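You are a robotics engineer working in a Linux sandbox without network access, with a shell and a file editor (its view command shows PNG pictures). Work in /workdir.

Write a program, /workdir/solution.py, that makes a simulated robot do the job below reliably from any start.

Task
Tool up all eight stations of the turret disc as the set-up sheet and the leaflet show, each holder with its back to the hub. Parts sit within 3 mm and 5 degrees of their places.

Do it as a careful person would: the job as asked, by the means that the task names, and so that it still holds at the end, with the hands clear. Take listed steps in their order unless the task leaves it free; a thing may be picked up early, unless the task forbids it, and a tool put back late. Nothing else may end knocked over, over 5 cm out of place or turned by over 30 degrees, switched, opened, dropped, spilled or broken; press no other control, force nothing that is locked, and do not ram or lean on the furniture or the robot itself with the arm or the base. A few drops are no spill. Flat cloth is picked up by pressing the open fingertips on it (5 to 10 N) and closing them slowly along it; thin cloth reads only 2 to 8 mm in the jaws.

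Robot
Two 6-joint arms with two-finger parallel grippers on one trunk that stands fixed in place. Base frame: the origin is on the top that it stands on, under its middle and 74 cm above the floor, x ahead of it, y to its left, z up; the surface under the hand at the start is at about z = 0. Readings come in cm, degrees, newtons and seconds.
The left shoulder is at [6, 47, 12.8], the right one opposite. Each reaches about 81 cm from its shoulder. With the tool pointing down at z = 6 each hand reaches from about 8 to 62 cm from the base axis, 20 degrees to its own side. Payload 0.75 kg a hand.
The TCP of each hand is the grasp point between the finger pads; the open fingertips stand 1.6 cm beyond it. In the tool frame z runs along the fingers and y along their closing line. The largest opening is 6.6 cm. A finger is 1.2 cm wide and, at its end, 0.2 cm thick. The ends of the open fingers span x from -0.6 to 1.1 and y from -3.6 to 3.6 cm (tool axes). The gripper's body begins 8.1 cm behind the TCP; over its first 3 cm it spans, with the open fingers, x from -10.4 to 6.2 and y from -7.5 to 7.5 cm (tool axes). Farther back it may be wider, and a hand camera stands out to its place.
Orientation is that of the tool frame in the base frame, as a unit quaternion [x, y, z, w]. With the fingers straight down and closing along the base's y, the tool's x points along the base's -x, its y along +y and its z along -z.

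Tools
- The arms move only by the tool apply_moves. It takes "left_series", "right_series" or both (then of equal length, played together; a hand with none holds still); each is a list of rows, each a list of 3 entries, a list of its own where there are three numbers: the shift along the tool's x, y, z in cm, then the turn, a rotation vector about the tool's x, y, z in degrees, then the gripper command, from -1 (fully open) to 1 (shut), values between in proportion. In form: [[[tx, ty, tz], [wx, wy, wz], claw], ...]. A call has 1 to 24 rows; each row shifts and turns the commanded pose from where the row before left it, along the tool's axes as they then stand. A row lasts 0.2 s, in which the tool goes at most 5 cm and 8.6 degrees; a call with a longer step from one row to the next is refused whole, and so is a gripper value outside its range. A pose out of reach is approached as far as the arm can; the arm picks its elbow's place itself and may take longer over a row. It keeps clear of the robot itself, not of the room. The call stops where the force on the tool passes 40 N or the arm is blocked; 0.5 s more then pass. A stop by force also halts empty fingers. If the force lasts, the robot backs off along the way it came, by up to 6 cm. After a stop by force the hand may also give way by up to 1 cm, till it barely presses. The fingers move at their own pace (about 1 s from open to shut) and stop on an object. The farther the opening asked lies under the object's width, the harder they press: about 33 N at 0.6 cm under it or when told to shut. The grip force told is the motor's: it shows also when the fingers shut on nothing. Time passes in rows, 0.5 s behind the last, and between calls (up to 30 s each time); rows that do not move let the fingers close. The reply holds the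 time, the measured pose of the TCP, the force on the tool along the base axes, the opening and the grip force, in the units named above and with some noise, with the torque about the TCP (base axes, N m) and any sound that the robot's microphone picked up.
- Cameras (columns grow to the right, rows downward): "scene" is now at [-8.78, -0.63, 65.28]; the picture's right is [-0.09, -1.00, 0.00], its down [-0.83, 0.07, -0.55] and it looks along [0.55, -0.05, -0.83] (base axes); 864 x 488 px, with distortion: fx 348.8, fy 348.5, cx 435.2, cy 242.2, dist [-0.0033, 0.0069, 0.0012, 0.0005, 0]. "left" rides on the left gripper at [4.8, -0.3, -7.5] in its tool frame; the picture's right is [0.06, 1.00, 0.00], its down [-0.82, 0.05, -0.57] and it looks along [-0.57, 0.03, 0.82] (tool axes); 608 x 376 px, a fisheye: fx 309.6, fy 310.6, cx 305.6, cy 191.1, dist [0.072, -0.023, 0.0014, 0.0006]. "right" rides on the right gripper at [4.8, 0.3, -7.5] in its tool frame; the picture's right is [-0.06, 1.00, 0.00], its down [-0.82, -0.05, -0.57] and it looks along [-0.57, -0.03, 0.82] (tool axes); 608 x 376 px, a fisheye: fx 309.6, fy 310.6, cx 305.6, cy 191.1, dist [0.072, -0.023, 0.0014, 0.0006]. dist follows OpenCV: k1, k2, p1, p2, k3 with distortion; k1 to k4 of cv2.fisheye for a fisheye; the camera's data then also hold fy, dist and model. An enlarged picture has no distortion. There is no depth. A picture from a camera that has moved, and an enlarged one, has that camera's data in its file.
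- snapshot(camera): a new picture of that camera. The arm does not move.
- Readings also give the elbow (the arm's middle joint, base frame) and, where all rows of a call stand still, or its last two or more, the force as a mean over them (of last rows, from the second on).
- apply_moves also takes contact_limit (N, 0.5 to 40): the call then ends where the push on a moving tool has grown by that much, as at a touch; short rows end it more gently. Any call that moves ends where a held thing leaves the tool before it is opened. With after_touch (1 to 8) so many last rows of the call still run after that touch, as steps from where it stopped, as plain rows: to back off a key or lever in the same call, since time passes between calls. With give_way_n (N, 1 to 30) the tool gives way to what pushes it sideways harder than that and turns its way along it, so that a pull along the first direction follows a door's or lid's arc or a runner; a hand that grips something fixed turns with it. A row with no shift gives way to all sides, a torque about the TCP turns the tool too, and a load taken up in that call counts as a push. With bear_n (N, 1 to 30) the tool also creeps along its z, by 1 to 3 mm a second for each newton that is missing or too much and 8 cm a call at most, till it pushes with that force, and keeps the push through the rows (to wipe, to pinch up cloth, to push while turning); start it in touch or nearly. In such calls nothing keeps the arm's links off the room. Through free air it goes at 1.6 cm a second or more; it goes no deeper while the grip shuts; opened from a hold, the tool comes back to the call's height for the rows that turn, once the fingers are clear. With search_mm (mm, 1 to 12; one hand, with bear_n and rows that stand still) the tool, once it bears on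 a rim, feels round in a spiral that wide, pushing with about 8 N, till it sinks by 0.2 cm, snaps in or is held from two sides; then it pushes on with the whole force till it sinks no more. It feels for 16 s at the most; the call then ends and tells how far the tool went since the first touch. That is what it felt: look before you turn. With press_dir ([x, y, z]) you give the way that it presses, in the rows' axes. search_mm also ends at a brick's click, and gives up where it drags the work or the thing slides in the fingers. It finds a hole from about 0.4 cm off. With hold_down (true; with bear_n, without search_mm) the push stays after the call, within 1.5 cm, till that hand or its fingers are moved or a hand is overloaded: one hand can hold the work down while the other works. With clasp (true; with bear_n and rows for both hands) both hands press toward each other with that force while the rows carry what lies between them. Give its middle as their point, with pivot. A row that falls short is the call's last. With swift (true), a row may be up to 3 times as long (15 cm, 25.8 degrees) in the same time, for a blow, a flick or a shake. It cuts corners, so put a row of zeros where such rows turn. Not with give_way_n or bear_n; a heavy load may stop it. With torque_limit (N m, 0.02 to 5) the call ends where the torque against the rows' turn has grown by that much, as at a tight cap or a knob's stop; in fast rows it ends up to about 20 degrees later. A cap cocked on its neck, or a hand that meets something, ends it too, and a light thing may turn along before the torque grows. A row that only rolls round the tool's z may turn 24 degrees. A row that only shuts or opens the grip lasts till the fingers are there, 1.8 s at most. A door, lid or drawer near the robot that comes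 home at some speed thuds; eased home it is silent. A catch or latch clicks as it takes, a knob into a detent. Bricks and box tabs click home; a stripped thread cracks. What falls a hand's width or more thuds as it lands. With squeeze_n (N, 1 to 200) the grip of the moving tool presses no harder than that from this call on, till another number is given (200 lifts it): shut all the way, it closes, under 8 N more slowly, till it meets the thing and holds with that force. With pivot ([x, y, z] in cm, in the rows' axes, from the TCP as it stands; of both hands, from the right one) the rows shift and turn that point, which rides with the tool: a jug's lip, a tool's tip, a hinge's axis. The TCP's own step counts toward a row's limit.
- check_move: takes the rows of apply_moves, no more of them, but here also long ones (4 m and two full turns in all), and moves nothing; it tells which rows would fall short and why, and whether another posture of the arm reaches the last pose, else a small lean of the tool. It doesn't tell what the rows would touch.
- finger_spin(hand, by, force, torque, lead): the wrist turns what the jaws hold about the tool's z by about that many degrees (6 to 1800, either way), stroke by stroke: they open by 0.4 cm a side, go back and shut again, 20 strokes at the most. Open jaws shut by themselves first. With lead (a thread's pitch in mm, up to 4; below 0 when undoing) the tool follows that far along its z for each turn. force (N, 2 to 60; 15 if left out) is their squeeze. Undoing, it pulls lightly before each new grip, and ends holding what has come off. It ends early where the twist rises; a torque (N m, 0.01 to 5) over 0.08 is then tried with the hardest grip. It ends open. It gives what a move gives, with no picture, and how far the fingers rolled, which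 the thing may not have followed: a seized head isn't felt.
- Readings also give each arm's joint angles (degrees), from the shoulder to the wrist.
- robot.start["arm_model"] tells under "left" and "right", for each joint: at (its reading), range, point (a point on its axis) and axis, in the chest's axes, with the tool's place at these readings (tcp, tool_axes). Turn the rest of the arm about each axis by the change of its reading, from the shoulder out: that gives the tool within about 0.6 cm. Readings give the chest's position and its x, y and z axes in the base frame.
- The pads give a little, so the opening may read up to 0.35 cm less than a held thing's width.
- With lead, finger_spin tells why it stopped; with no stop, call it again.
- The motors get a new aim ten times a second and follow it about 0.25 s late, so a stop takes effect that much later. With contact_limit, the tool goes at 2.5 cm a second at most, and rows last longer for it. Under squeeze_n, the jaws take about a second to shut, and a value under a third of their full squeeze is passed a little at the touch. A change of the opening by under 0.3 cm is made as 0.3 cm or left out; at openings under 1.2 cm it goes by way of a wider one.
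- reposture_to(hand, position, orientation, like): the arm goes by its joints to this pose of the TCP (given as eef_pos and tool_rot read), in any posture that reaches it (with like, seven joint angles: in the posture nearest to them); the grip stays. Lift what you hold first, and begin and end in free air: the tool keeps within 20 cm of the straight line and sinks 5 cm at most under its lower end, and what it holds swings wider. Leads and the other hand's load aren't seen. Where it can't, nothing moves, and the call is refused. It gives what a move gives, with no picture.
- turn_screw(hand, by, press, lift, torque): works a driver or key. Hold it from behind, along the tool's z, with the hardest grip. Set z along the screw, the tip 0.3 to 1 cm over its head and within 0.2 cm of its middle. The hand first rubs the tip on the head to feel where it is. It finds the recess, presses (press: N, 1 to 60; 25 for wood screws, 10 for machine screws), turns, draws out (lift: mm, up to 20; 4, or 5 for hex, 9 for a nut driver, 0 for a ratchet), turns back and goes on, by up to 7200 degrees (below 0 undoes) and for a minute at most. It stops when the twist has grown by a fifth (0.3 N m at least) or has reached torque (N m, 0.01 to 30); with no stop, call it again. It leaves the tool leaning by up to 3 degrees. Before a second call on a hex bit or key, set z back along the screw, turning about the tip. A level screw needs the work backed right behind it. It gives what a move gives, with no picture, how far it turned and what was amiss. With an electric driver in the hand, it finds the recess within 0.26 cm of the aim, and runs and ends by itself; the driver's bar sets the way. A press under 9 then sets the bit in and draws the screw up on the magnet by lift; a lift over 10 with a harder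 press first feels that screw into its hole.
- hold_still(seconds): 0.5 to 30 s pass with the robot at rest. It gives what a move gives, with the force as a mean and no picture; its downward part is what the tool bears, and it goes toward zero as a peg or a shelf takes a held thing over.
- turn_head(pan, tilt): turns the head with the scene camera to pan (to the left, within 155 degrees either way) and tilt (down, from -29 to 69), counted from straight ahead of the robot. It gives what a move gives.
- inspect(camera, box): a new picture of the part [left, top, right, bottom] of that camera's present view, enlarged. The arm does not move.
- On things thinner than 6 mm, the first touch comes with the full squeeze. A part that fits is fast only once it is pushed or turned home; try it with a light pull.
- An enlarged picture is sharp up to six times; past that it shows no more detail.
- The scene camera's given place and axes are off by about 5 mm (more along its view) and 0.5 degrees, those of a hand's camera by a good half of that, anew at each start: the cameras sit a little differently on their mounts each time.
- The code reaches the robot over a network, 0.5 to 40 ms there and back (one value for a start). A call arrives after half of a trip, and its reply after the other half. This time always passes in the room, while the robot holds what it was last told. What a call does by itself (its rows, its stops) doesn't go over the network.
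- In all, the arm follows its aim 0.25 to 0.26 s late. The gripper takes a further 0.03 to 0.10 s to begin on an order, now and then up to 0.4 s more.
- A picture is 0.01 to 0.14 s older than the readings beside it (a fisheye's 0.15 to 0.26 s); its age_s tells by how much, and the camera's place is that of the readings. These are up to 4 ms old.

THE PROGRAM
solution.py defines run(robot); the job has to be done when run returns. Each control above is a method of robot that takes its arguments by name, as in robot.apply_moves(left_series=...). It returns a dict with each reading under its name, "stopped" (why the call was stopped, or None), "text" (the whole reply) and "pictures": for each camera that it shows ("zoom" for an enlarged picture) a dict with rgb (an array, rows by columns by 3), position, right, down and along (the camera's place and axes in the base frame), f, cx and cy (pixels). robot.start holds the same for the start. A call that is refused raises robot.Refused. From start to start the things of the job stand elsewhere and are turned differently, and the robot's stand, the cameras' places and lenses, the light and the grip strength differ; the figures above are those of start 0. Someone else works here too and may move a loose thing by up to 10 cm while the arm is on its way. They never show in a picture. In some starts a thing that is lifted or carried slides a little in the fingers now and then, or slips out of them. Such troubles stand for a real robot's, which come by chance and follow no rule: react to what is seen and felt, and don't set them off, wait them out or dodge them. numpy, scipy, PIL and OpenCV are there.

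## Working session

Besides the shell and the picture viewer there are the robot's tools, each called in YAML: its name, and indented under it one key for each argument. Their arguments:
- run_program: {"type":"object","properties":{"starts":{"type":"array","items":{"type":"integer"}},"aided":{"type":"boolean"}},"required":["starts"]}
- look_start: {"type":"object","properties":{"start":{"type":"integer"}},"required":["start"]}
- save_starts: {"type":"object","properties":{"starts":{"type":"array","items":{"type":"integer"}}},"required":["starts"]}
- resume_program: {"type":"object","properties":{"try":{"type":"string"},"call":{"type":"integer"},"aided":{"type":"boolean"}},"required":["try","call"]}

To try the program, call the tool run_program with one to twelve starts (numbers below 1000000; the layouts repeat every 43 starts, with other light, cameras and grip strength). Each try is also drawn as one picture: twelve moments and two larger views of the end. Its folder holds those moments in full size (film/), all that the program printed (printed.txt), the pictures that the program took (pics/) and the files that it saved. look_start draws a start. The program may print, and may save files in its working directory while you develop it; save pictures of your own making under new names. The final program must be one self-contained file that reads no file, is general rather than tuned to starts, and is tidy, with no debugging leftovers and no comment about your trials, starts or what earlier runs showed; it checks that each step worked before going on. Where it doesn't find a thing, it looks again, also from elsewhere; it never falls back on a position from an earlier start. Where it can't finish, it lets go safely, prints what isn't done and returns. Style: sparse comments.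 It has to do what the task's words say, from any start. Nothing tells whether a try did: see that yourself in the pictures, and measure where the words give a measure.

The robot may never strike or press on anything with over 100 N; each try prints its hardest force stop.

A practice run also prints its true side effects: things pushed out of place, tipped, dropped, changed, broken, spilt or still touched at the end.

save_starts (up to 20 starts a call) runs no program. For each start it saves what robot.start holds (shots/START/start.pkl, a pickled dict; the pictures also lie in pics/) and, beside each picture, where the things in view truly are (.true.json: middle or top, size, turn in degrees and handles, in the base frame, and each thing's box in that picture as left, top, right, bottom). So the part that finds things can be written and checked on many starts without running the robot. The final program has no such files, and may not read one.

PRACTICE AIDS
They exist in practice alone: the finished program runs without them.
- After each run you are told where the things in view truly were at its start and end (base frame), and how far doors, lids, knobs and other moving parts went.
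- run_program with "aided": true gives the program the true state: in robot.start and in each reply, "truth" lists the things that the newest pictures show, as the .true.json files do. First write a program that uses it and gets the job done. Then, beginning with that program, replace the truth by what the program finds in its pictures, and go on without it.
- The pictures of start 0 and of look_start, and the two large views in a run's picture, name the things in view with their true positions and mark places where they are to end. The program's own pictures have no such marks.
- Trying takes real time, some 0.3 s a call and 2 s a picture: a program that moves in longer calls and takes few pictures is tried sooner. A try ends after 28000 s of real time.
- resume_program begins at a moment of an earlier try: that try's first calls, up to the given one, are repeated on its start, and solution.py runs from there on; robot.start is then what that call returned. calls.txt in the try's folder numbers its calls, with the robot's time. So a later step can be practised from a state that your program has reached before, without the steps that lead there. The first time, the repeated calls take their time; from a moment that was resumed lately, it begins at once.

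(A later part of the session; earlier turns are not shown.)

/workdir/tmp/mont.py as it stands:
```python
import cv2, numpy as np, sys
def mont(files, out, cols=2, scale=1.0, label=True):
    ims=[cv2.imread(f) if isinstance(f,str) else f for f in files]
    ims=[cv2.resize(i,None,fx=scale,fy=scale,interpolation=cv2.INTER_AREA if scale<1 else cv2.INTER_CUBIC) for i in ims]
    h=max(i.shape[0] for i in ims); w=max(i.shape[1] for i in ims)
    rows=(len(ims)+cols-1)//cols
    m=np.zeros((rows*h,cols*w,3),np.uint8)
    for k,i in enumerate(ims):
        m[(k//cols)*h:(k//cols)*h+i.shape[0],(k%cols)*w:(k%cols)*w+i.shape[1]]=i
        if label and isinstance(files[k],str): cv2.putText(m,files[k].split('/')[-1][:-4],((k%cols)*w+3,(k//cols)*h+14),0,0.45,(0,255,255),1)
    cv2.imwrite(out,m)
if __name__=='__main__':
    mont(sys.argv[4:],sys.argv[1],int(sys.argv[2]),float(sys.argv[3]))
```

View /workdir/tmp/a.png

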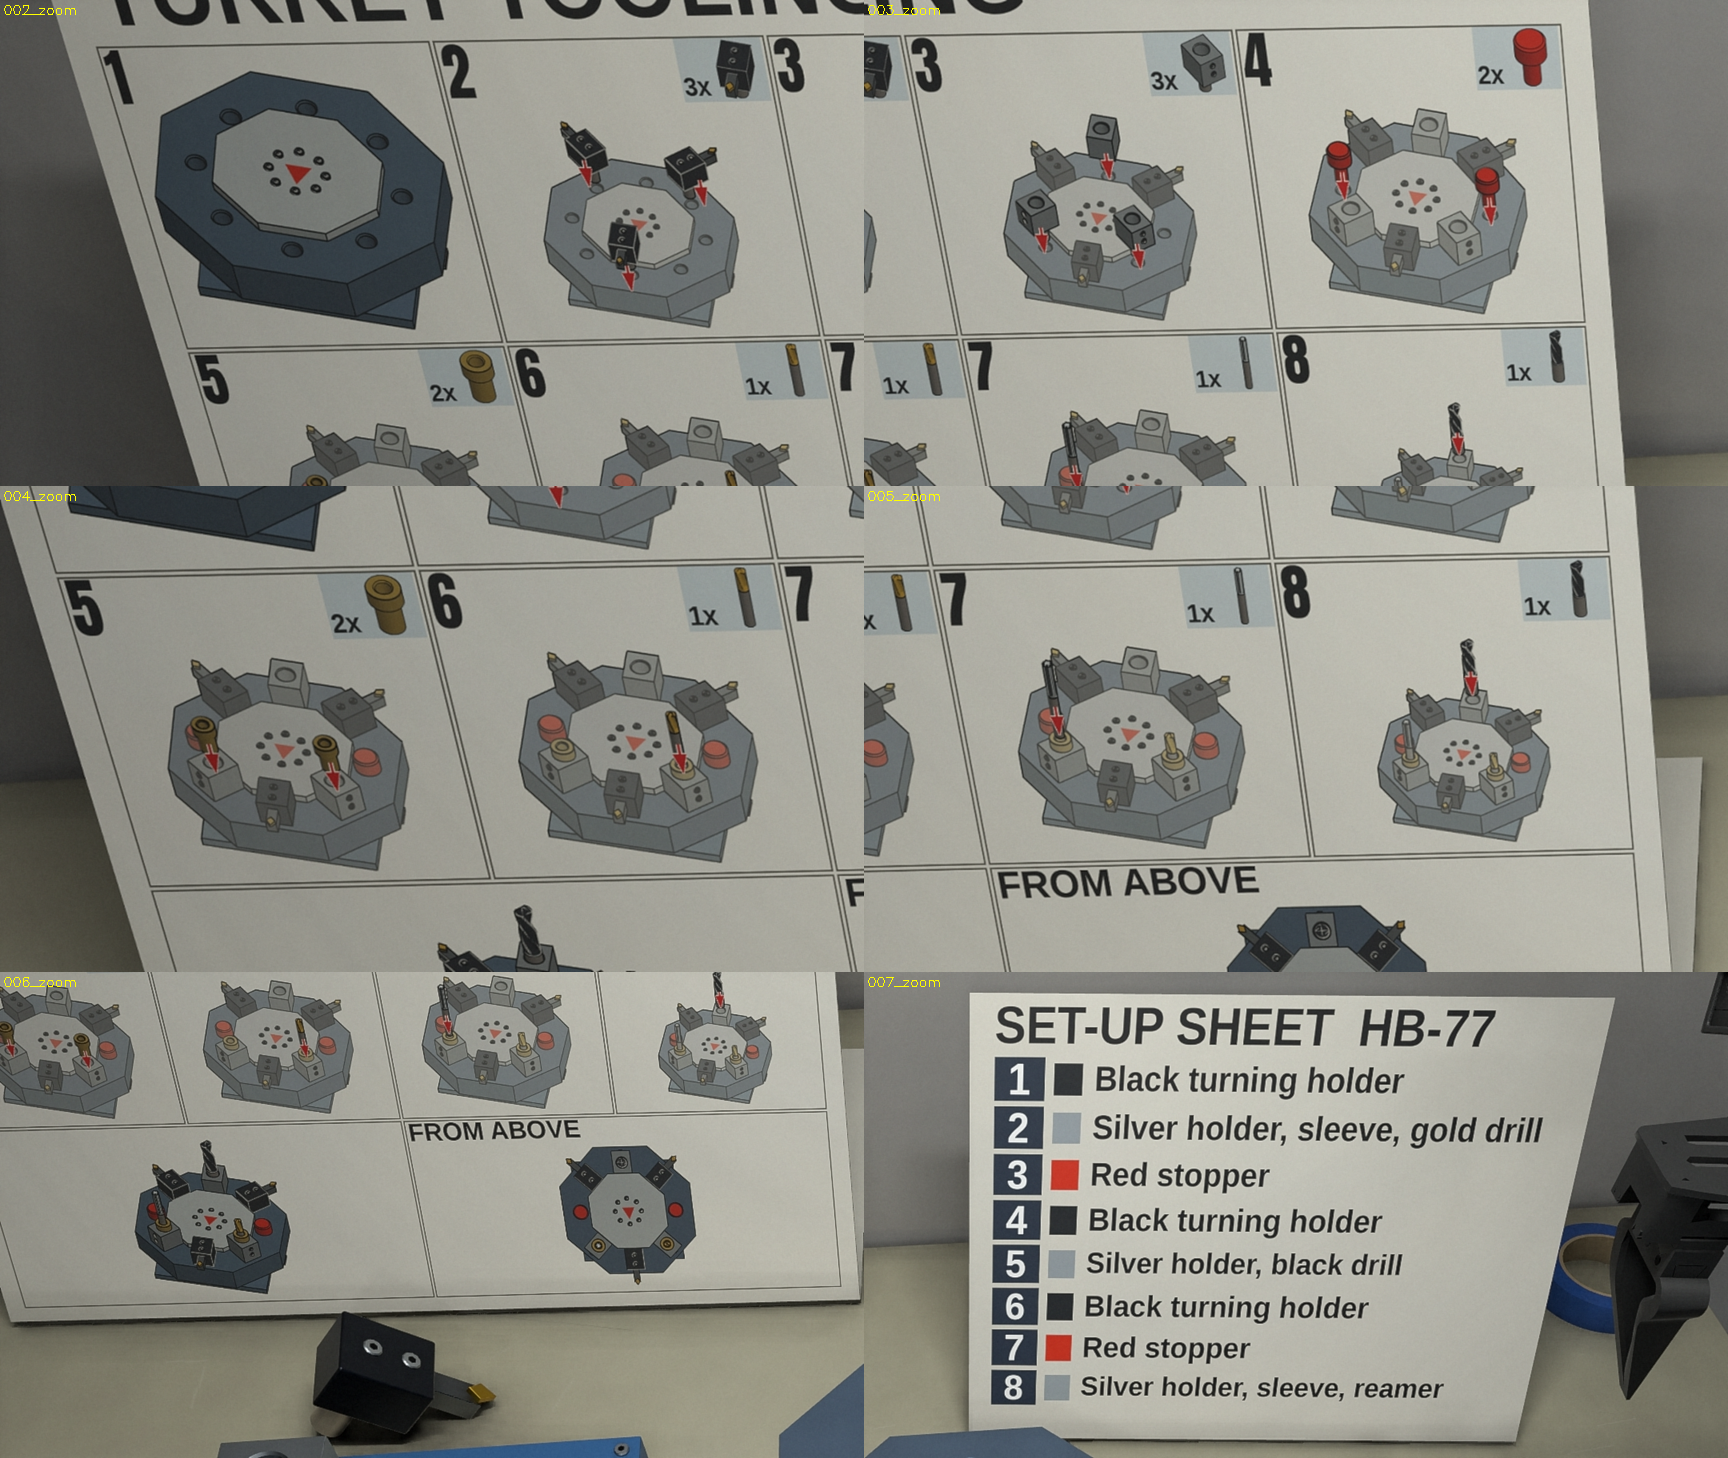

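View /workdir/tmp/b.png

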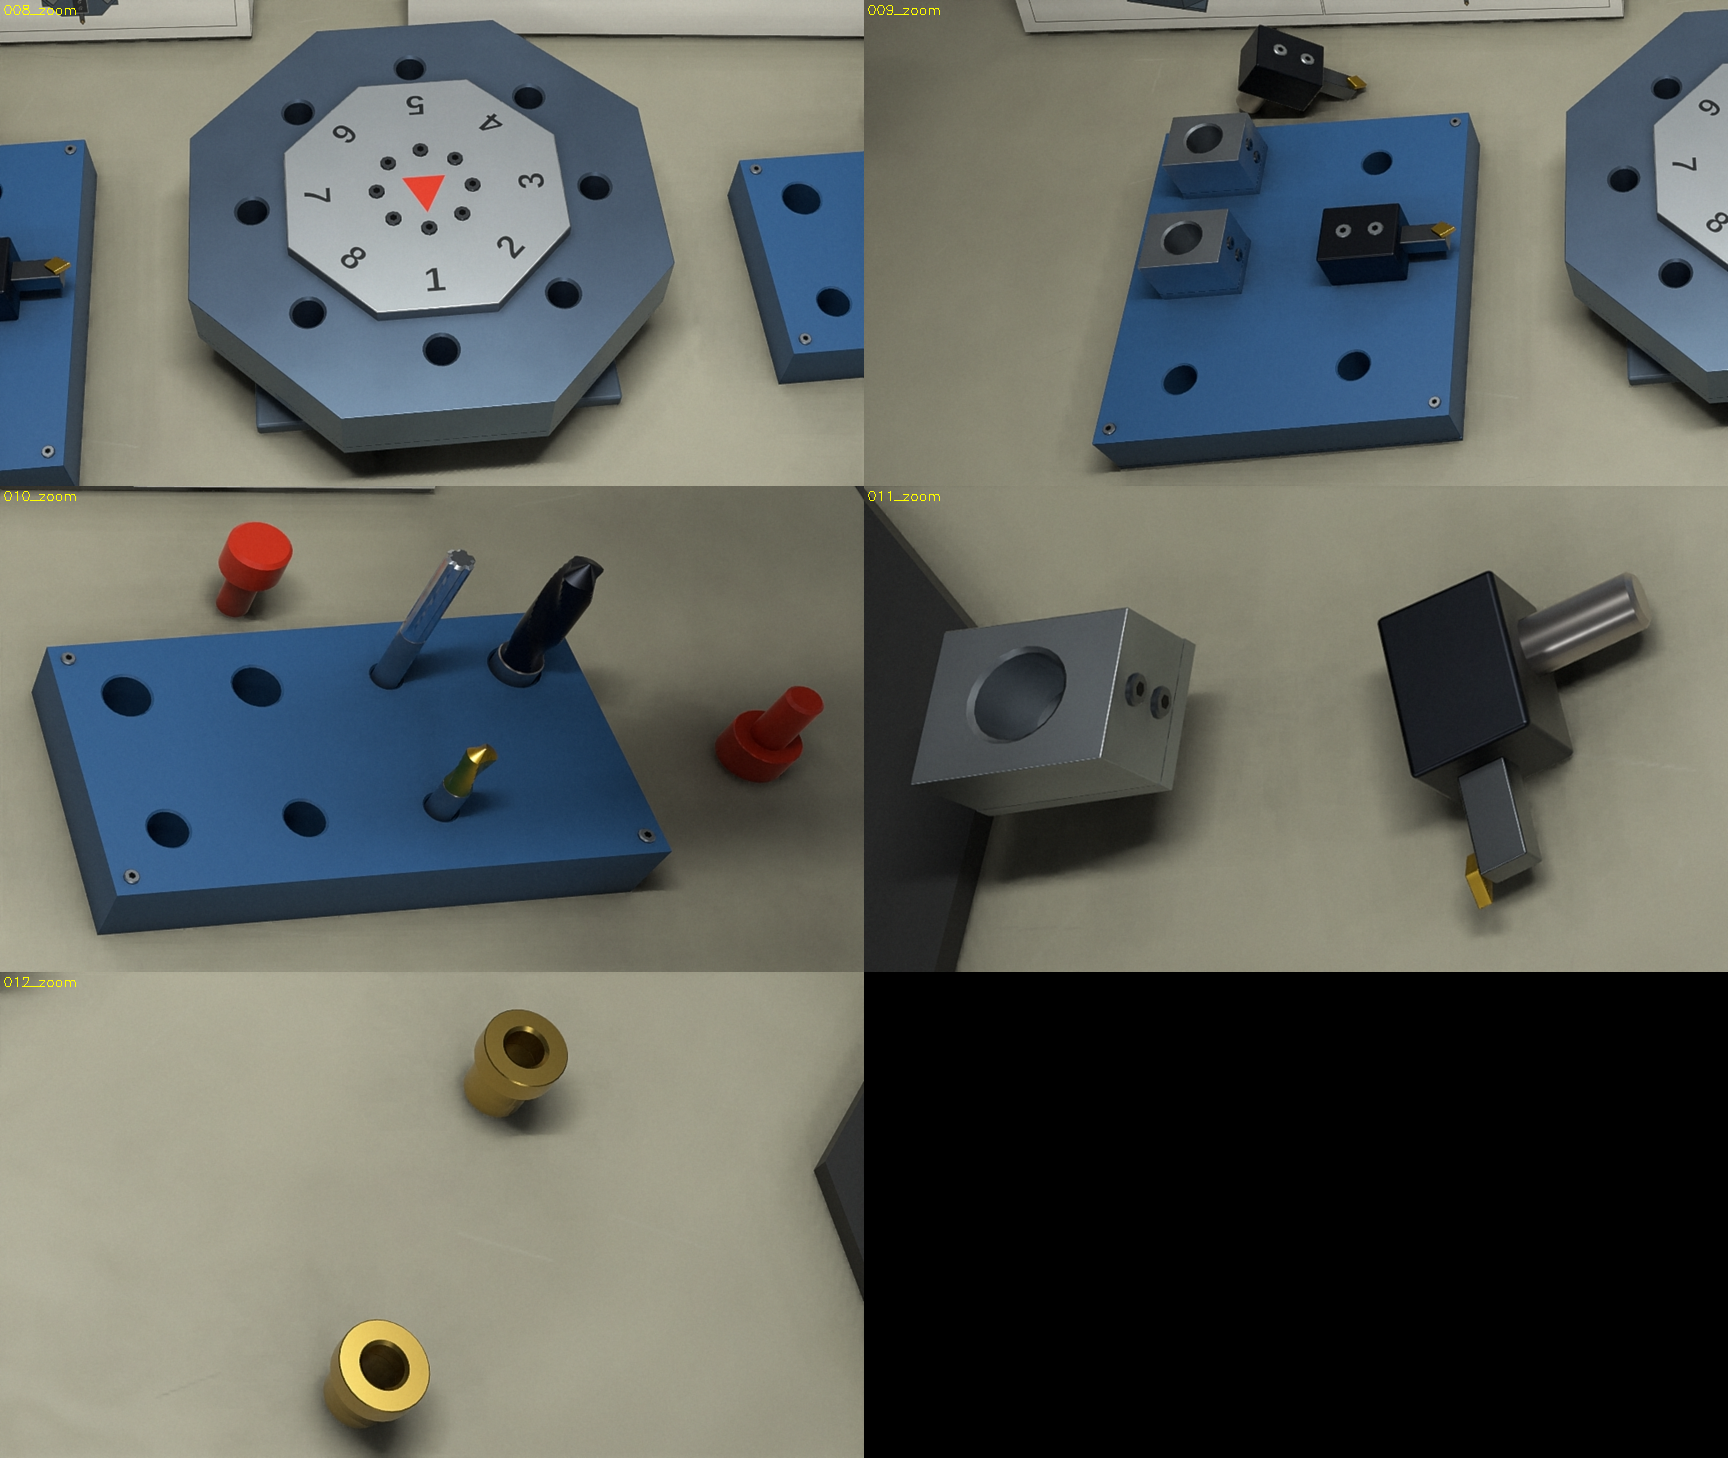

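View /workdir/runs/005_start0/film.png

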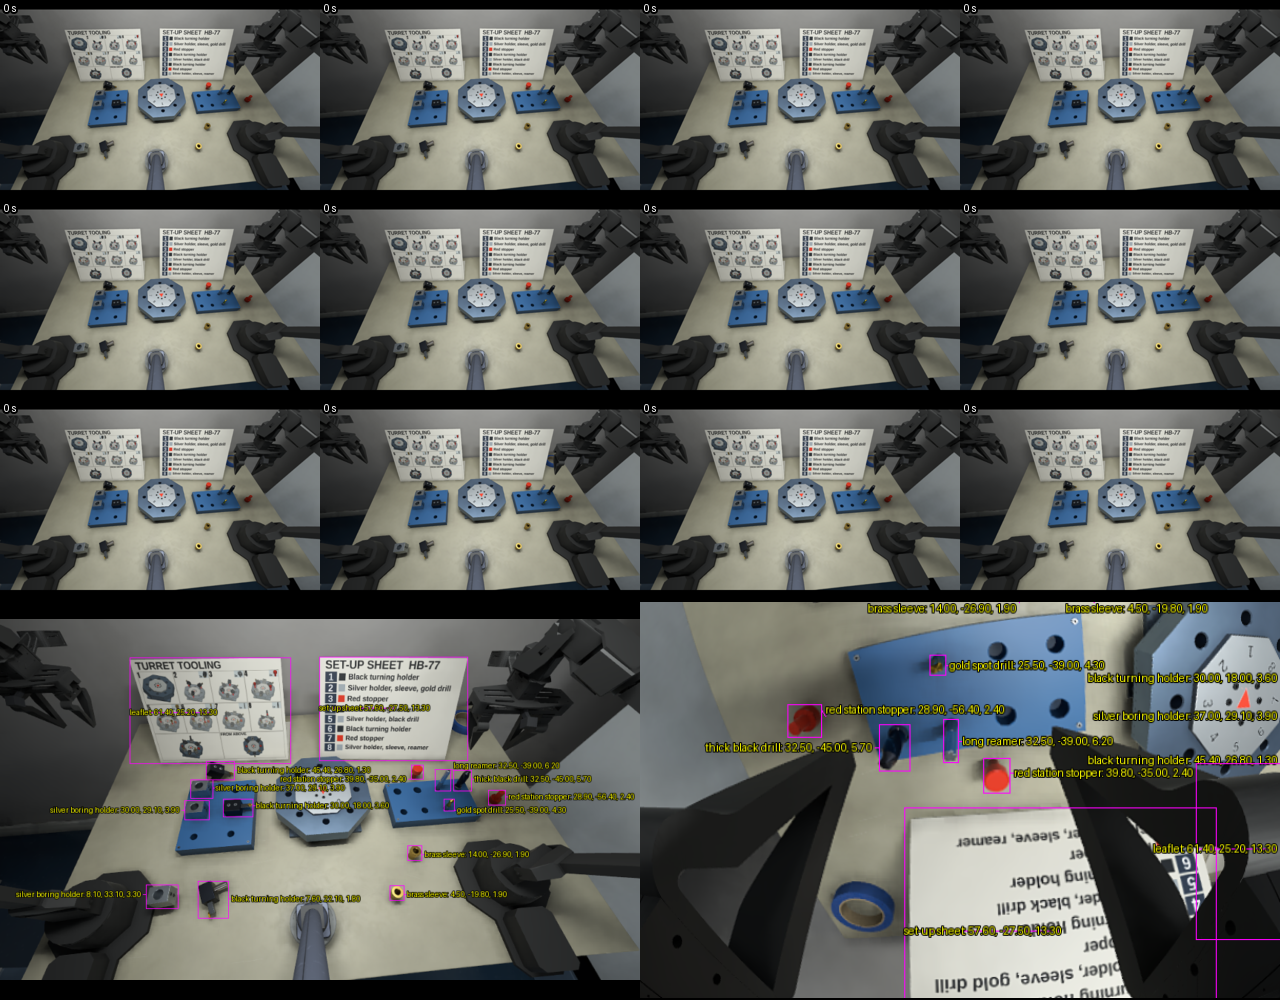

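```bash
cd /workdir; pip list 2>/dev/null | head -30; which gcc g++ cc clang; cat > tmp/sheets.py <<'E'
import cv2, json, numpy as np, sys
sys.path.insert(0,'tmp')
from mont import mont
ims=[]
for i in list(range(43)):
    t=json.load(open(f'shots/{i}/pics/000_scene.true.json'))['things']
    im=cv2.imread(f'shots/{i}/pics/000_scene.png')
    for x in t:
        if x['name']=='set-up sheet':
            l,tp,r,b=x['box']
            c=cv2.resize(im[max(tp,0):b,max(l,0):r],(210,150),interpolation=cv2.INTER_CUBIC)
            cv2.putText(c,str(i),(170,140),0,0.6,(0,0,255),2)
            ims.append(c)
mont(ims,'tmp/a.png',8)
E
python3 tmp/sheets.py
cat > solution.py <<'E'
import numpy as np, time, os, pickle
from scipy.spatial.transform import Rotation as Rot
def show(tag,r,h='left'):
    print(tag,'t',r['time_s'],r[h+'_eef_pos'],np.round(Rot.from_quat(r[h+'_tool_rot']).as_rotvec(degrees=True),1),r[h+'_wrist_force'],r[h+'_finger_gap'],r['stopped'],list(r['pictures'].keys()) if 'pictures' in r else None, round(time.time()-T0,1))
def run(robot):
    global T0
    T0=time.time()
    print(os.getcwd(), os.cpu_count())
    show('start',robot.start)
    r=robot.apply_moves(left_series=[[[0,0,0],[0,0,0],-1]]); show('zero',r)
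    print(r['text']); print(r.keys())
    r=robot.apply_moves(left_series=[[[0,0,0],[0,0,0],-1]]*3); show('zero',r)
    r=robot.apply_moves(left_series=[[[1,-4,0],[0,0,0],-1]]*10); show('move',r)
    r=robot.apply_moves(left_series=[[[0,0,0],[0,0,0],-1]]*3); show('zero',r)
    r=robot.apply_moves(left_series=[[[0,0,0],[0,0,0],-1]]*3); show('zero',r)
    r=robot.apply_moves(left_series=[[[0,0,2],[0,0,0],-1]]*4); show('down',r)
    for k in range(6):
        r=robot.apply_moves(left_series=[[[0,0.1,0],[0,0,0],-1]]); show('y+1mm',r)
    for k in range(8):
        r=robot.apply_moves(left_series=[[[0,-0.1,0],[0,0,0],-1]]); show('y-1mm',r)
    for k in range(6):
        r=robot.apply_moves(left_series=[[[0.1,0,0],[0,0,0],-1]]); show('x+1mm',r)
    for k in range(8):
        r=robot.apply_moves(left_series=[[[-0.1,0,0],[0,0,0],-1]]); show('x-1mm',r)
    for k in range(6):
        r=robot.apply_moves(left_series=[[[0,0,-0.1],[0,0,0],-1]]); show('z-1mm',r)
    r=robot.snapshot(camera='left'); print(r['text'], r.keys(), round(time.time()-T0,1))
    r=robot.inspect(camera='left',box=[0,0,608,376]); print(r['text'],{k:(v if k!='rgb' else v.shape) for k,v in r['pictures']['zoom'].items()}, round(time.time()-T0,1))
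    r=robot.inspect(camera='left',box=[150,50,450,300]); print(r['text'],{k:(v if k!='rgb' else v.shape) for k,v in r['pictures']['zoom'].items()}, round(time.time()-T0,1))
    r=robot.inspect(camera='left',box=[0,0,200,120]); print(r['text'],{k:(v if k!='rgb' else v.shape) for k,v in r['pictures']['zoom'].items()}, round(time.time()-T0,1))
    r=robot.check_move(left_series=[[[0,-40,0],[0,0,0],-1]]); print(r)
    r=robot.hold_still(seconds=1); show('hold',r); print(r['text'])
    r=robot.apply_moves(left_series=[[[0,0,0],[0,0,0],1]]); show('shut',r)
    r=robot.inspect(camera='left',box=[150,50,450,300])
E
```

```text
which: no gcc in (/usr/local/sbin:/usr/local/bin:/usr/sbin:/usr/bin:/sbin:/bin)
which: no g++ in (/usr/local/sbin:/usr/local/bin:/usr/sbin:/usr/bin:/sbin:/bin)
which: no cc in (/usr/local/sbin:/usr/local/bin:/usr/sbin:/usr/bin:/sbin:/bin)
which: no clang in (/usr/local/sbin:/usr/local/bin:/usr/sbin:/usr/bin:/sbin:/bin)
```

View /workdir/tmp/a.png

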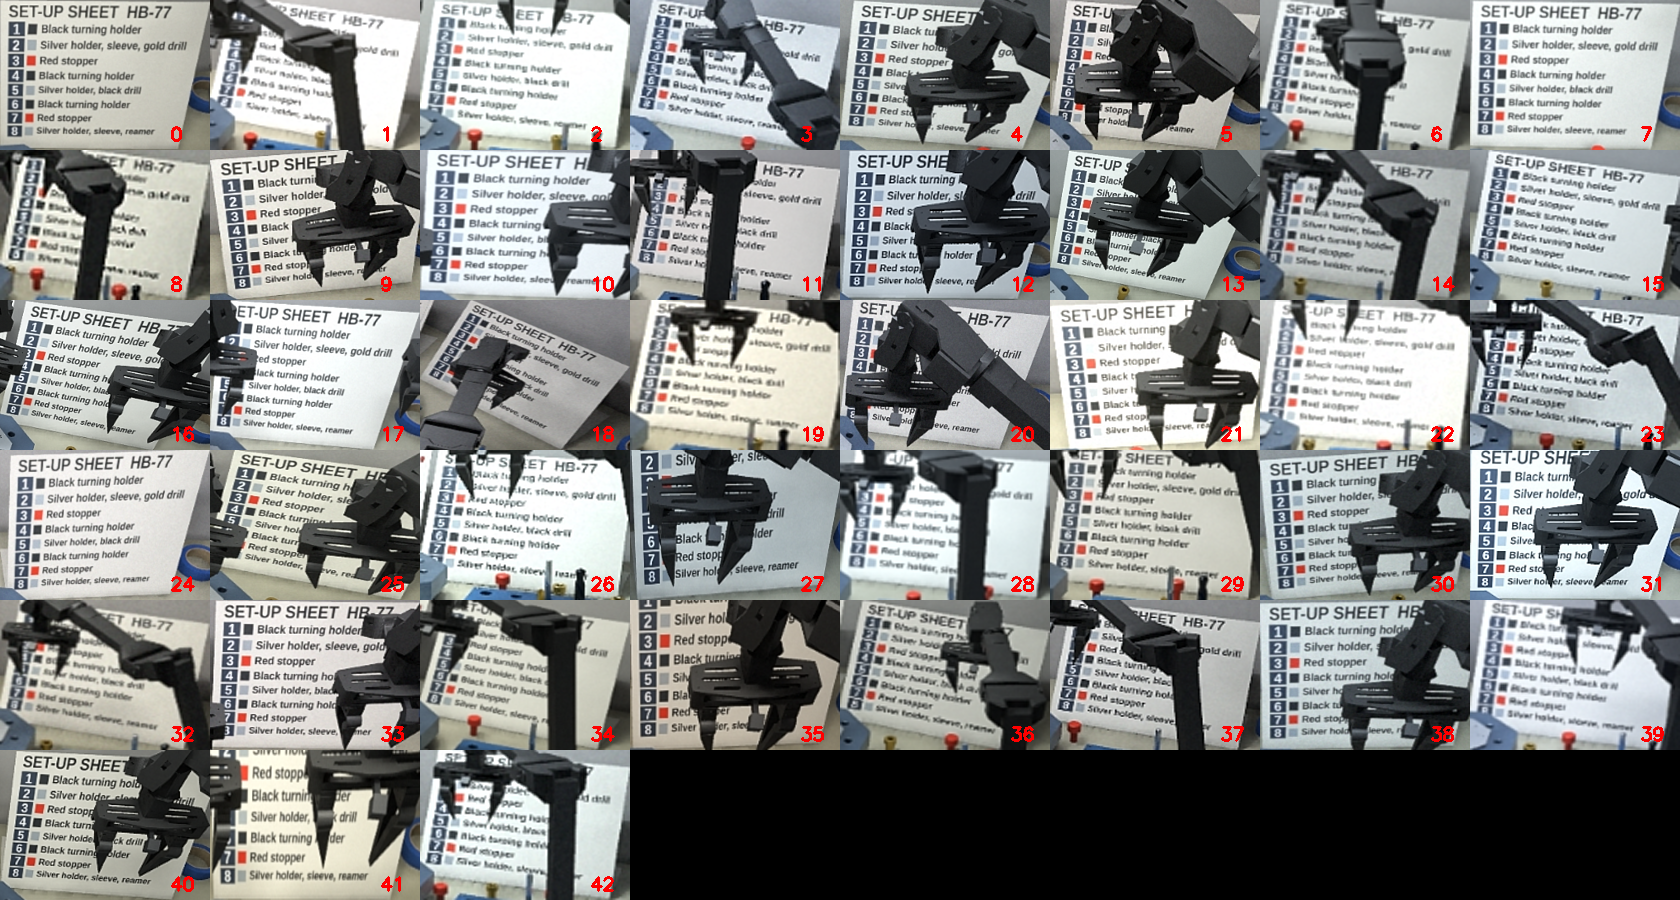

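run_program:
  starts: [0]

```text
start 0: the program ran to its end; ended at 36 s after 48 calls; force stops 0; side effects: none; picture: runs/006_start0/film.png
truly, at the start (base frame, cm): black turning holder middle [7.6, 22.1, 1.8], turned -159.0 degrees; black turning holder middle [30.0, 18.0, 3.6], turned -90.0 degrees; black turning holder middle [45.4, 26.8, 1.3], turned -84.0 degrees; silver boring holder middle [8.1, 33.1, 3.3], turned -87.0 degrees; silver boring holder middle [30.0, 29.1, 3.9], turned -90.0 degrees; silver boring holder middle [37.0, 29.1, 3.9], turned -90.0 degrees; red station stopper middle [28.9, -56.4, 2.4], turned 138.0 degrees; red station stopper middle [39.8, -35.0, 2.4], turned 64.0 degrees; brass sleeve middle [4.5, -19.8, 1.9], turned -5.0 degrees; brass sleeve middle [14.0, -26.9, 1.9], turned 56.0 degrees; gold spot drill middle [25.5, -39.0, 4.3], turned -90.0 degrees; long reamer middle [32.5, -39.0, 6.2], turned -90.0 degrees; thick black drill middle [32.5, -45.0, 5.7], turned -90.0 degrees; leaflet middle [61.4, 25.2, 13.3], turned -93.0 degrees; set-up sheet middle [57.6, -27.5, 13.3], turned -96.0 degrees
truly, at the end (base frame, cm): black turning holder middle [7.6, 22.1, 1.8], turned -159.0 degrees; black turning holder middle [30.0, 18.0, 3.6], turned -90.0 degrees; black turning holder middle [45.4, 26.8, 1.3], turned -84.0 degrees; silver boring holder middle [8.1, 33.1, 3.3], turned -87.0 degrees; silver boring holder middle [30.0, 29.1, 3.9], turned -90.0 degrees; silver boring holder middle [37.0, 29.1, 3.9], turned -90.0 degrees; red station stopper middle [28.9, -56.4, 2.4], turned 138.0 degrees; red station stopper middle [39.8, -35.0, 2.4], turned 64.0 degrees; brass sleeve middle [4.5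, -19.8, 1.9], turned -5.0 degrees; brass sleeve middle [14.0, -26.9, 1.9], turned 56.0 degrees; gold spot drill middle [25.5, -39.0, 4.3], turned -90.0 degrees; long reamer middle [32.5, -39.0, 6.2], turned -90.0 degrees; thick black drill middle [32.5, -45.0, 5.7], turned -90.0 degrees; leaflet middle [61.4, 25.2, 13.3], turned -93.0 degrees; set-up sheet middle [57.6, -27.5, 13.3], turned -96.0 degrees
.61 None [] 27.6
z-1mm t 32.2 [29.83, 6.84, 21.13] [  -0.  -179.8   -1.1] [-3.1, 6.1, -2.7] 6.61 None [] 28.6
z-1mm t 32.9 [29.84, 6.86, 21.13] [  -0.  -179.8   -1.3] [-3.9, 7.1, -4.7] 6.61 None [] 29.2
taken dict_keys(['stopped', 'text', 'taken', 'pictures']) 30.3
0.60 times; it has an f, cx and cy of its own {'position': array([25.14,  6.61, 28.63]), 'right': array([-0.0619,  0.998 ,  0.0155]), 'down': array([0.8199, 0.042 , 0.5709]), 'along': array([ 0.5691,  0.048 , -0.8209]), 'f': 184.3, 'cx': 307.2, 'cy': 308.2, 'age_s': 0.208, 'rgb': (608, 608, 3)} 31.4
1.78 times; it has an f, cx and cy of its own {'position': array([25.14,  6.61, 28.63]), 'right': array([-0.0619,  0.998 ,  0.0155]), 'down': array([0.8199, 0.042 , 0.5709]), 'along': array([ 0.5691,  0.048 , -0.8209]), 'f': 551.4, 'cx': 316.9, 'cy': 339.5, 'age_s': 0.181, 'rgb': (608, 608, 3)} 32.5
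1.50 times; it has an f, cx and cy of its own {'position': array([25.14,  6.61, 28.63]), 'right': array([-0.0619,  0.998 ,  0.0155]), 'down': array([0.8199, 0.042 , 0.5709]), 'along': array([ 0.5691,  0.048 , -0.8209]), 'f': 463.9, 'cx': 773.4, 'cy': 600.5, 'age_s': 0.211, 'rgb': (608, 608, 3)} 33.5
{'stopped': None, 'text': 'left hand would fall short: row 1 (row 1: the arm is stretched; short by 32.8 cm and 0.0 degrees; no clear posture reaches the last pose from here)', 'left hand would fall short': 'row 1 (row 1: the arm is stretched; short by 32.8 cm and 0.0 degrees; no clear posture reaches the last pose from here)', 'pictures': {}}
hold t 34.6 [29.85, 6.86, 21.15] [  -0.  -179.8   -1.3] [-3.8, 6.0, -4.1] 6.61 None [] 34.3
time_s: 34.6
left_eef_pos: [29.85, 6.86, 21.15]
left_tool_rot: [0.0, 1.0, 0.007, -0.002]
left_wrist_force: [-3.8, 6.0, -4.1]
left_mean force: [-4.27, 6.8, -4.34]
left_moment: [-0.22, -0.14, -0.02]
left_finger_gap: 6.61
left_grasp_force: 0.1
left_joint angles: [59.3, 22.8, 0.0, 61.5, -0.1, 96.6, 59.3]
left_elbow: [14.69, 32.28, 38.08]
right_eef_pos: [25.36, -37.23, 29.39]
right_tool_rot: [0.001, 1.0, -0.003, -0.005]
right_wrist_force: [0.4, -0.3, 0.4]
right_mean force: [0.2, 0.26, 0.09]
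right_moment: [-0.02, -0.03, -0.01]
right_finger_gap: 6.61
right_grasp_force: 0.1
right_joint angles: [26.8, -25.0, 0.0, 101.8, 0.1, 103.9, 26.8]
right_elbow: [-0.49, -50.31, 42.5]
chest position: [-0.01, 0.02, 12.82]
chest axes: [[1.0, 0.0, 0.0], [0.0, 1.0, 0.0], [0.0, 0.0, 1.0]]
head pan, tilt: [-5.0, 56.5]
shut t 36.1 [29.86, 6.85, 21.22] [  -0.  -179.8   -1.3] [-3.8, 6.9, -4.0] 0.0 None [] 35.0
```

```bash
cd /workdir; cat runs/006_start0/printed.txt | head -85 | cut -c1-200; ls runs/006_start0/pics; P=runs/006_start0/pics; python3 tmp/mont.py tmp/a.png 3 1 $(ls $P/*.png | grep -v 000_)
```

```text
/workdir/runs/006_start0 2
start t 0.0 [39.7, 47.05, 28.8] [   0.2 -179.3    0.2] [-0.1, 0.8, -0.3] 6.61 None ['scene', 'right', 'left'] 0.0
zero t 0.8 [39.69, 47.06, 28.8] [   0.2 -179.3    0.2] [0.0, 0.4, -0.2] 6.61 None [] 0.8
time_s: 0.8
left_eef_pos: [39.69, 47.06, 28.8]
left_tool_rot: [-0.001, 1.0, -0.001, -0.006]
left_wrist_force: [0.0, 0.4, -0.2]
left_mean force: [0.36, -0.32, 0.4]
left_moment: [0.06, 0.07, 0.0]
left_finger_gap: 6.61
left_grasp_force: 0.1
left_joint angles: [-0.2, -2.8, 0.0, 81.7, 0.1, 101.8, -0.1]
left_elbow: [10.49, 47.0, 43.11]
right_eef_pos: [25.39, -37.21, 29.4]
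right_tool_rot: [0.0, 1.0, -0.003, -0.004]
right_wrist_force: [1.2, 0.5, 1.2]
right_mean force: [-0.01, 0.77, -0.01]
right_moment: [-0.09, -0.04, -0.02]
right_finger_gap: 6.61
right_grasp_force: 0.1
right_joint angles: [26.9, -25.0, 0.0, 101.7, 0.0, 103.9, 26.8]
right_elbow: [-0.49, -50.31, 42.5]
left joints allow a turn about the tool's z of: [170.0, -170.0]
chest position: [-0.01, 0.02, 12.82]
chest axes: [[1.0, 0.0, 0.0], [0.0, 1.0, 0.0], [0.0, 0.0, 1.0]]
head pan, tilt: [-5.0, 56.5]
dict_keys(['stopped', 'text', 'time_s', 'left_eef_pos', 'left_tool_rot', 'left_wrist_force', 'left_mean force', 'left_moment', 'left_finger_gap', 'left_grasp_force', 'left_joint angles', 'left_elbow',
zero t 1.9 [39.69, 47.06, 28.8] [   0.2 -179.3    0.2] [0.0, 0.0, -0.6] 6.61 None [] 1.6
move t 4.5 [29.6, 6.93, 28.75] [  -0.4 -179.8   -0.9] [-7.3, 10.7, -7.9] 6.61 None [] 3.8
zero t 5.7 [29.63, 6.9, 28.78] [  -0.4 -179.8   -0.9] [-6.7, 9.5, -8.1] 6.61 None [] 4.6
zero t 6.8 [29.63, 6.9, 28.78] [  -0.4 -179.8   -0.9] [-6.6, 10.4, -7.8] 6.61 None [] 6.1
down t 8.1 [29.71, 6.77, 19.82] [  -0.2 -179.1   -2.7] [6.2, -12.4, 2.8] 6.61 None [] 7.8
y+1mm t 8.8 [29.71, 6.84, 19.81] [  -0.2 -179.1   -2.7] [6.5, -12.3, 4.3] 6.61 None [] 8.5
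y+1mm t 9.6 [29.61, 6.99, 19.92] [  -0.2 -179.2   -2.5] [6.8, -12.2, 4.3] 6.61 None [] 9.1
y+1mm t 10.3 [29.64, 7.03, 19.92] [  -0.  -179.2   -2.5] [7.2, -11.7, 2.9] 6.61 None [] 9.8
y+1mm t 11.0 [29.62, 7.17, 19.94] [  -0.  -179.2   -2.5] [5.6, -12.2, 3.7] 6.61 None [] 10.3
y+1mm t 11.8 [29.63, 7.28, 19.85] [  -0.  -179.2   -2.5] [6.4, -11.7, 3.5] 6.61 None [] 11.4
y+1mm t 12.5 [29.69, 7.45, 19.88] [  -0.  -179.2   -2.5] [6.9, -12.6, 3.9] 6.61 None [] 11.9
y-1mm t 13.2 [29.69, 7.45, 19.89] [  -0.  -179.2   -2.5] [3.7, -6.2, 1.0] 6.61 None [] 12.6
y-1mm t 13.9 [29.69, 7.45, 19.91] [  -0.  -179.2   -2.5] [0.1, -1.8, -2.1] 6.61 None [] 13.3
y-1mm t 14.7 [29.73, 7.42, 19.98] [  -0.  -179.2   -2.3] [-1.7, 3.8, -3.1] 6.61 None [] 13.9
y-1mm t 15.4 [29.75, 7.32, 20.15] [  -0.  -179.4   -2. ] [-3.1, 4.3, -4.5] 6.61 None [] 14.6
y-1mm t 16.1 [29.8, 7.26, 20.33] [   0.2 -179.5   -1.6] [-3.1, 6.6, -4.2] 6.61 None [] 15.3
y-1mm t 16.9 [29.81, 7.18, 20.45] [   0.2 -179.7   -1.3] [-4.6, 7.7, -4.8] 6.61 None [] 16.6
y-1mm t 17.6 [29.84, 7.09, 20.67] [   0.2 -179.8   -0.9] [-5.2, 9.3, -3.8] 6.61 None [] 17.2
y-1mm t 18.3 [29.84, 7.02, 20.67] [   0.2 -179.8   -0.9] [-5.4, 9.7, -4.8] 6.61 None [] 17.7
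x+1mm t 19.1 [29.79, 6.99, 20.67] [   0.2 -179.8   -0.9] [-3.1, 5.8, -2.0] 6.61 None [] 18.2
x+1mm t 19.8 [29.66, 6.91, 20.67] [   0.2 -179.8   -0.9] [-0.4, 2.1, -0.6] 6.61 None [] 18.6
x+1mm t 20.5 [29.59, 6.91, 20.65] [   0.2 -179.8   -0.9] [2.8, -2.5, 2.6] 6.61 None [] 19.0
x+1mm t 21.2 [29.5, 6.86, 20.65] [   0.2 -179.8   -1.1] [2.6, -4.0, 3.5] 6.61 None [] 19.3
x+1mm t 22.0 [29.31, 6.81, 20.53] [   0.2 -179.7   -1.3] [3.1, -5.7, 3.3] 6.61 None [] 20.3
x+1mm t 22.7 [29.29, 6.83, 20.5] [   0.4 -179.7   -1.4] [4.0, -5.2, 3.3] 6.61 None [] 20.9
x-1mm t 23.4 [29.29, 6.83, 20.5] [   0.2 -179.7   -1.4] [0.8, -0.5, 0.8] 6.61 None [] 21.4
x-1mm t 24.2 [29.28, 6.83, 20.49] [   0.2 -179.7   -1.4] [3.1, -5.3, 3.5] 6.61 None [] 22.0
x-1mm t 24.9 [29.28, 6.83, 20.49] [   0.2 -179.7   -1.4] [1.3, -1.3, 2.5] 6.61 None [] 22.5
x-1mm t 25.6 [29.29, 6.83, 20.49] [  -0.  -179.7   -1.4] [-2.9, 4.2, -2.7] 6.61 None [] 22.9
x-1mm t 26.4 [29.43, 6.86, 20.55] [  -0.  -179.7   -1.3] [-4.9, 7.4, -4.6] 6.61 None [] 23.2
x-1mm t 27.1 [29.56, 6.91, 20.64] [  -0.  -179.7   -1.3] [-5.3, 7.6, -3.8] 6.61 None [] 24.1
x-1mm t 27.8 [29.68, 6.87, 20.77] [  -0.  -179.8   -0.9] [-6.1, 9.2, -4.8] 6.61 None [] 24.8
x-1mm t 28.6 [29.77, 6.91, 20.78] [  -0.  -179.8   -0.9] [-6.4, 8.7, -5.2] 6.61 None [] 25.4
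z-1mm t 29.3 [29.81, 6.89, 20.8] [  -0.  -179.8   -0.9] [-6.0, 9.8, -4.1] 6.61 None [] 26.0
z-1mm t 30.0 [29.83, 6.86, 20.91] [  -0.  -179.8   -1.1] [-6.4, 8.8, -4.7] 6.61 None [] 26.6
z-1mm t 30.7 [29.83, 6.84, 21.01] [  -0.  -179.8   -1.1] [-4.9, 9.7, -5.3] 6.61 None [] 27.1
z-1mm t 31.5 [29.83, 6.82, 21.12] [  -0.  -179.8   -1.1] [-5.7, 8.7, -5.4] 6.61 None [] 27.6
z-1mm t 32.2 [29.83, 6.84, 21.13] [  -0.  -179.8   -1.1] [-3.1, 6.1, -2.7] 6.61 None [] 28.6
z-1mm t 32.9 [29.84, 6.86, 21.13] [  -0.  -179.8   -1.3] [-3.9, 7.1, -4.7] 6.61 None [] 29.2
taken dict_keys(['stopped', 'text', 'taken', 'pictures']) 30.3
0.60 times; it has an f, cx and cy of its own {'position': array([25.14,  6.61, 28.63]), 'right': array([-0.0619,  0.998 ,  0.0155]), 'down': array([0.8199, 0.042 , 0.5709]), 'along': array([ 0.5691, 
1.78 times; it has an f, cx and cy of its own {'position': array([25.14,  6.61, 28.63]), 'right': array([-0.0619,  0.998 ,  0.0155]), 'down': array([0.8199, 0.042 , 0.5709]), 'along': array([ 0.5691, 
1.50 times; it has an f, cx and cy of its own {'position': array([25.14,  6.61, 28.63]), 'right': array([-0.0619,  0.998 ,  0.0155]), 'down': array([0.8199, 0.042 , 0.5709]), 'along': array([ 0.5691, 
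{'stopped': None, 'text': 'left hand would fall short: row 1 (row 1: the arm is stretched; short by 32.8 cm and 0.0 degrees; no clear posture reaches the last pose from here)', 'left hand would fall s
hold t 34.6 [29.85, 6.86, 21.15] [  -0.  -179.8   -1.3] [-3.8, 6.0, -4.1] 6.61 None [] 34.3
time_s: 34.6
left_eef_pos: [29.85, 6.86, 21.15]
left_tool_rot: [0.0, 1.0, 0.007, -0.002]
left_wrist_force: [-3.8, 6.0, -4.1]
left_mean force: [-4.27, 6.8, -4.34]
left_moment: [-0.22, -0.14, -0.02]
left_finger_gap: 6.61
left_grasp_force: 0.1
left_joint angles: [59.3, 22.8, 0.0, 61.5, -0.1, 96.6, 59.3]
left_elbow: [14.69, 32.28, 38.08]
right_eef_pos: [25.36, -37.23, 29.39]
right_tool_rot: [0.001, 1.0, -0.003, -0.005]
right_wrist_force: [0.4, -0.3, 0.4]
000_left.json
000_left.png
000_right.json
000_right.png
000_scene.json
000_scene.png
047_left.json
047_left.png
048_zoom.json
048_zoom.png
049_zoom.json
049_zoom.png
050_zoom.json
050_zoom.png
054_zoom.json
054_zoom.png
```

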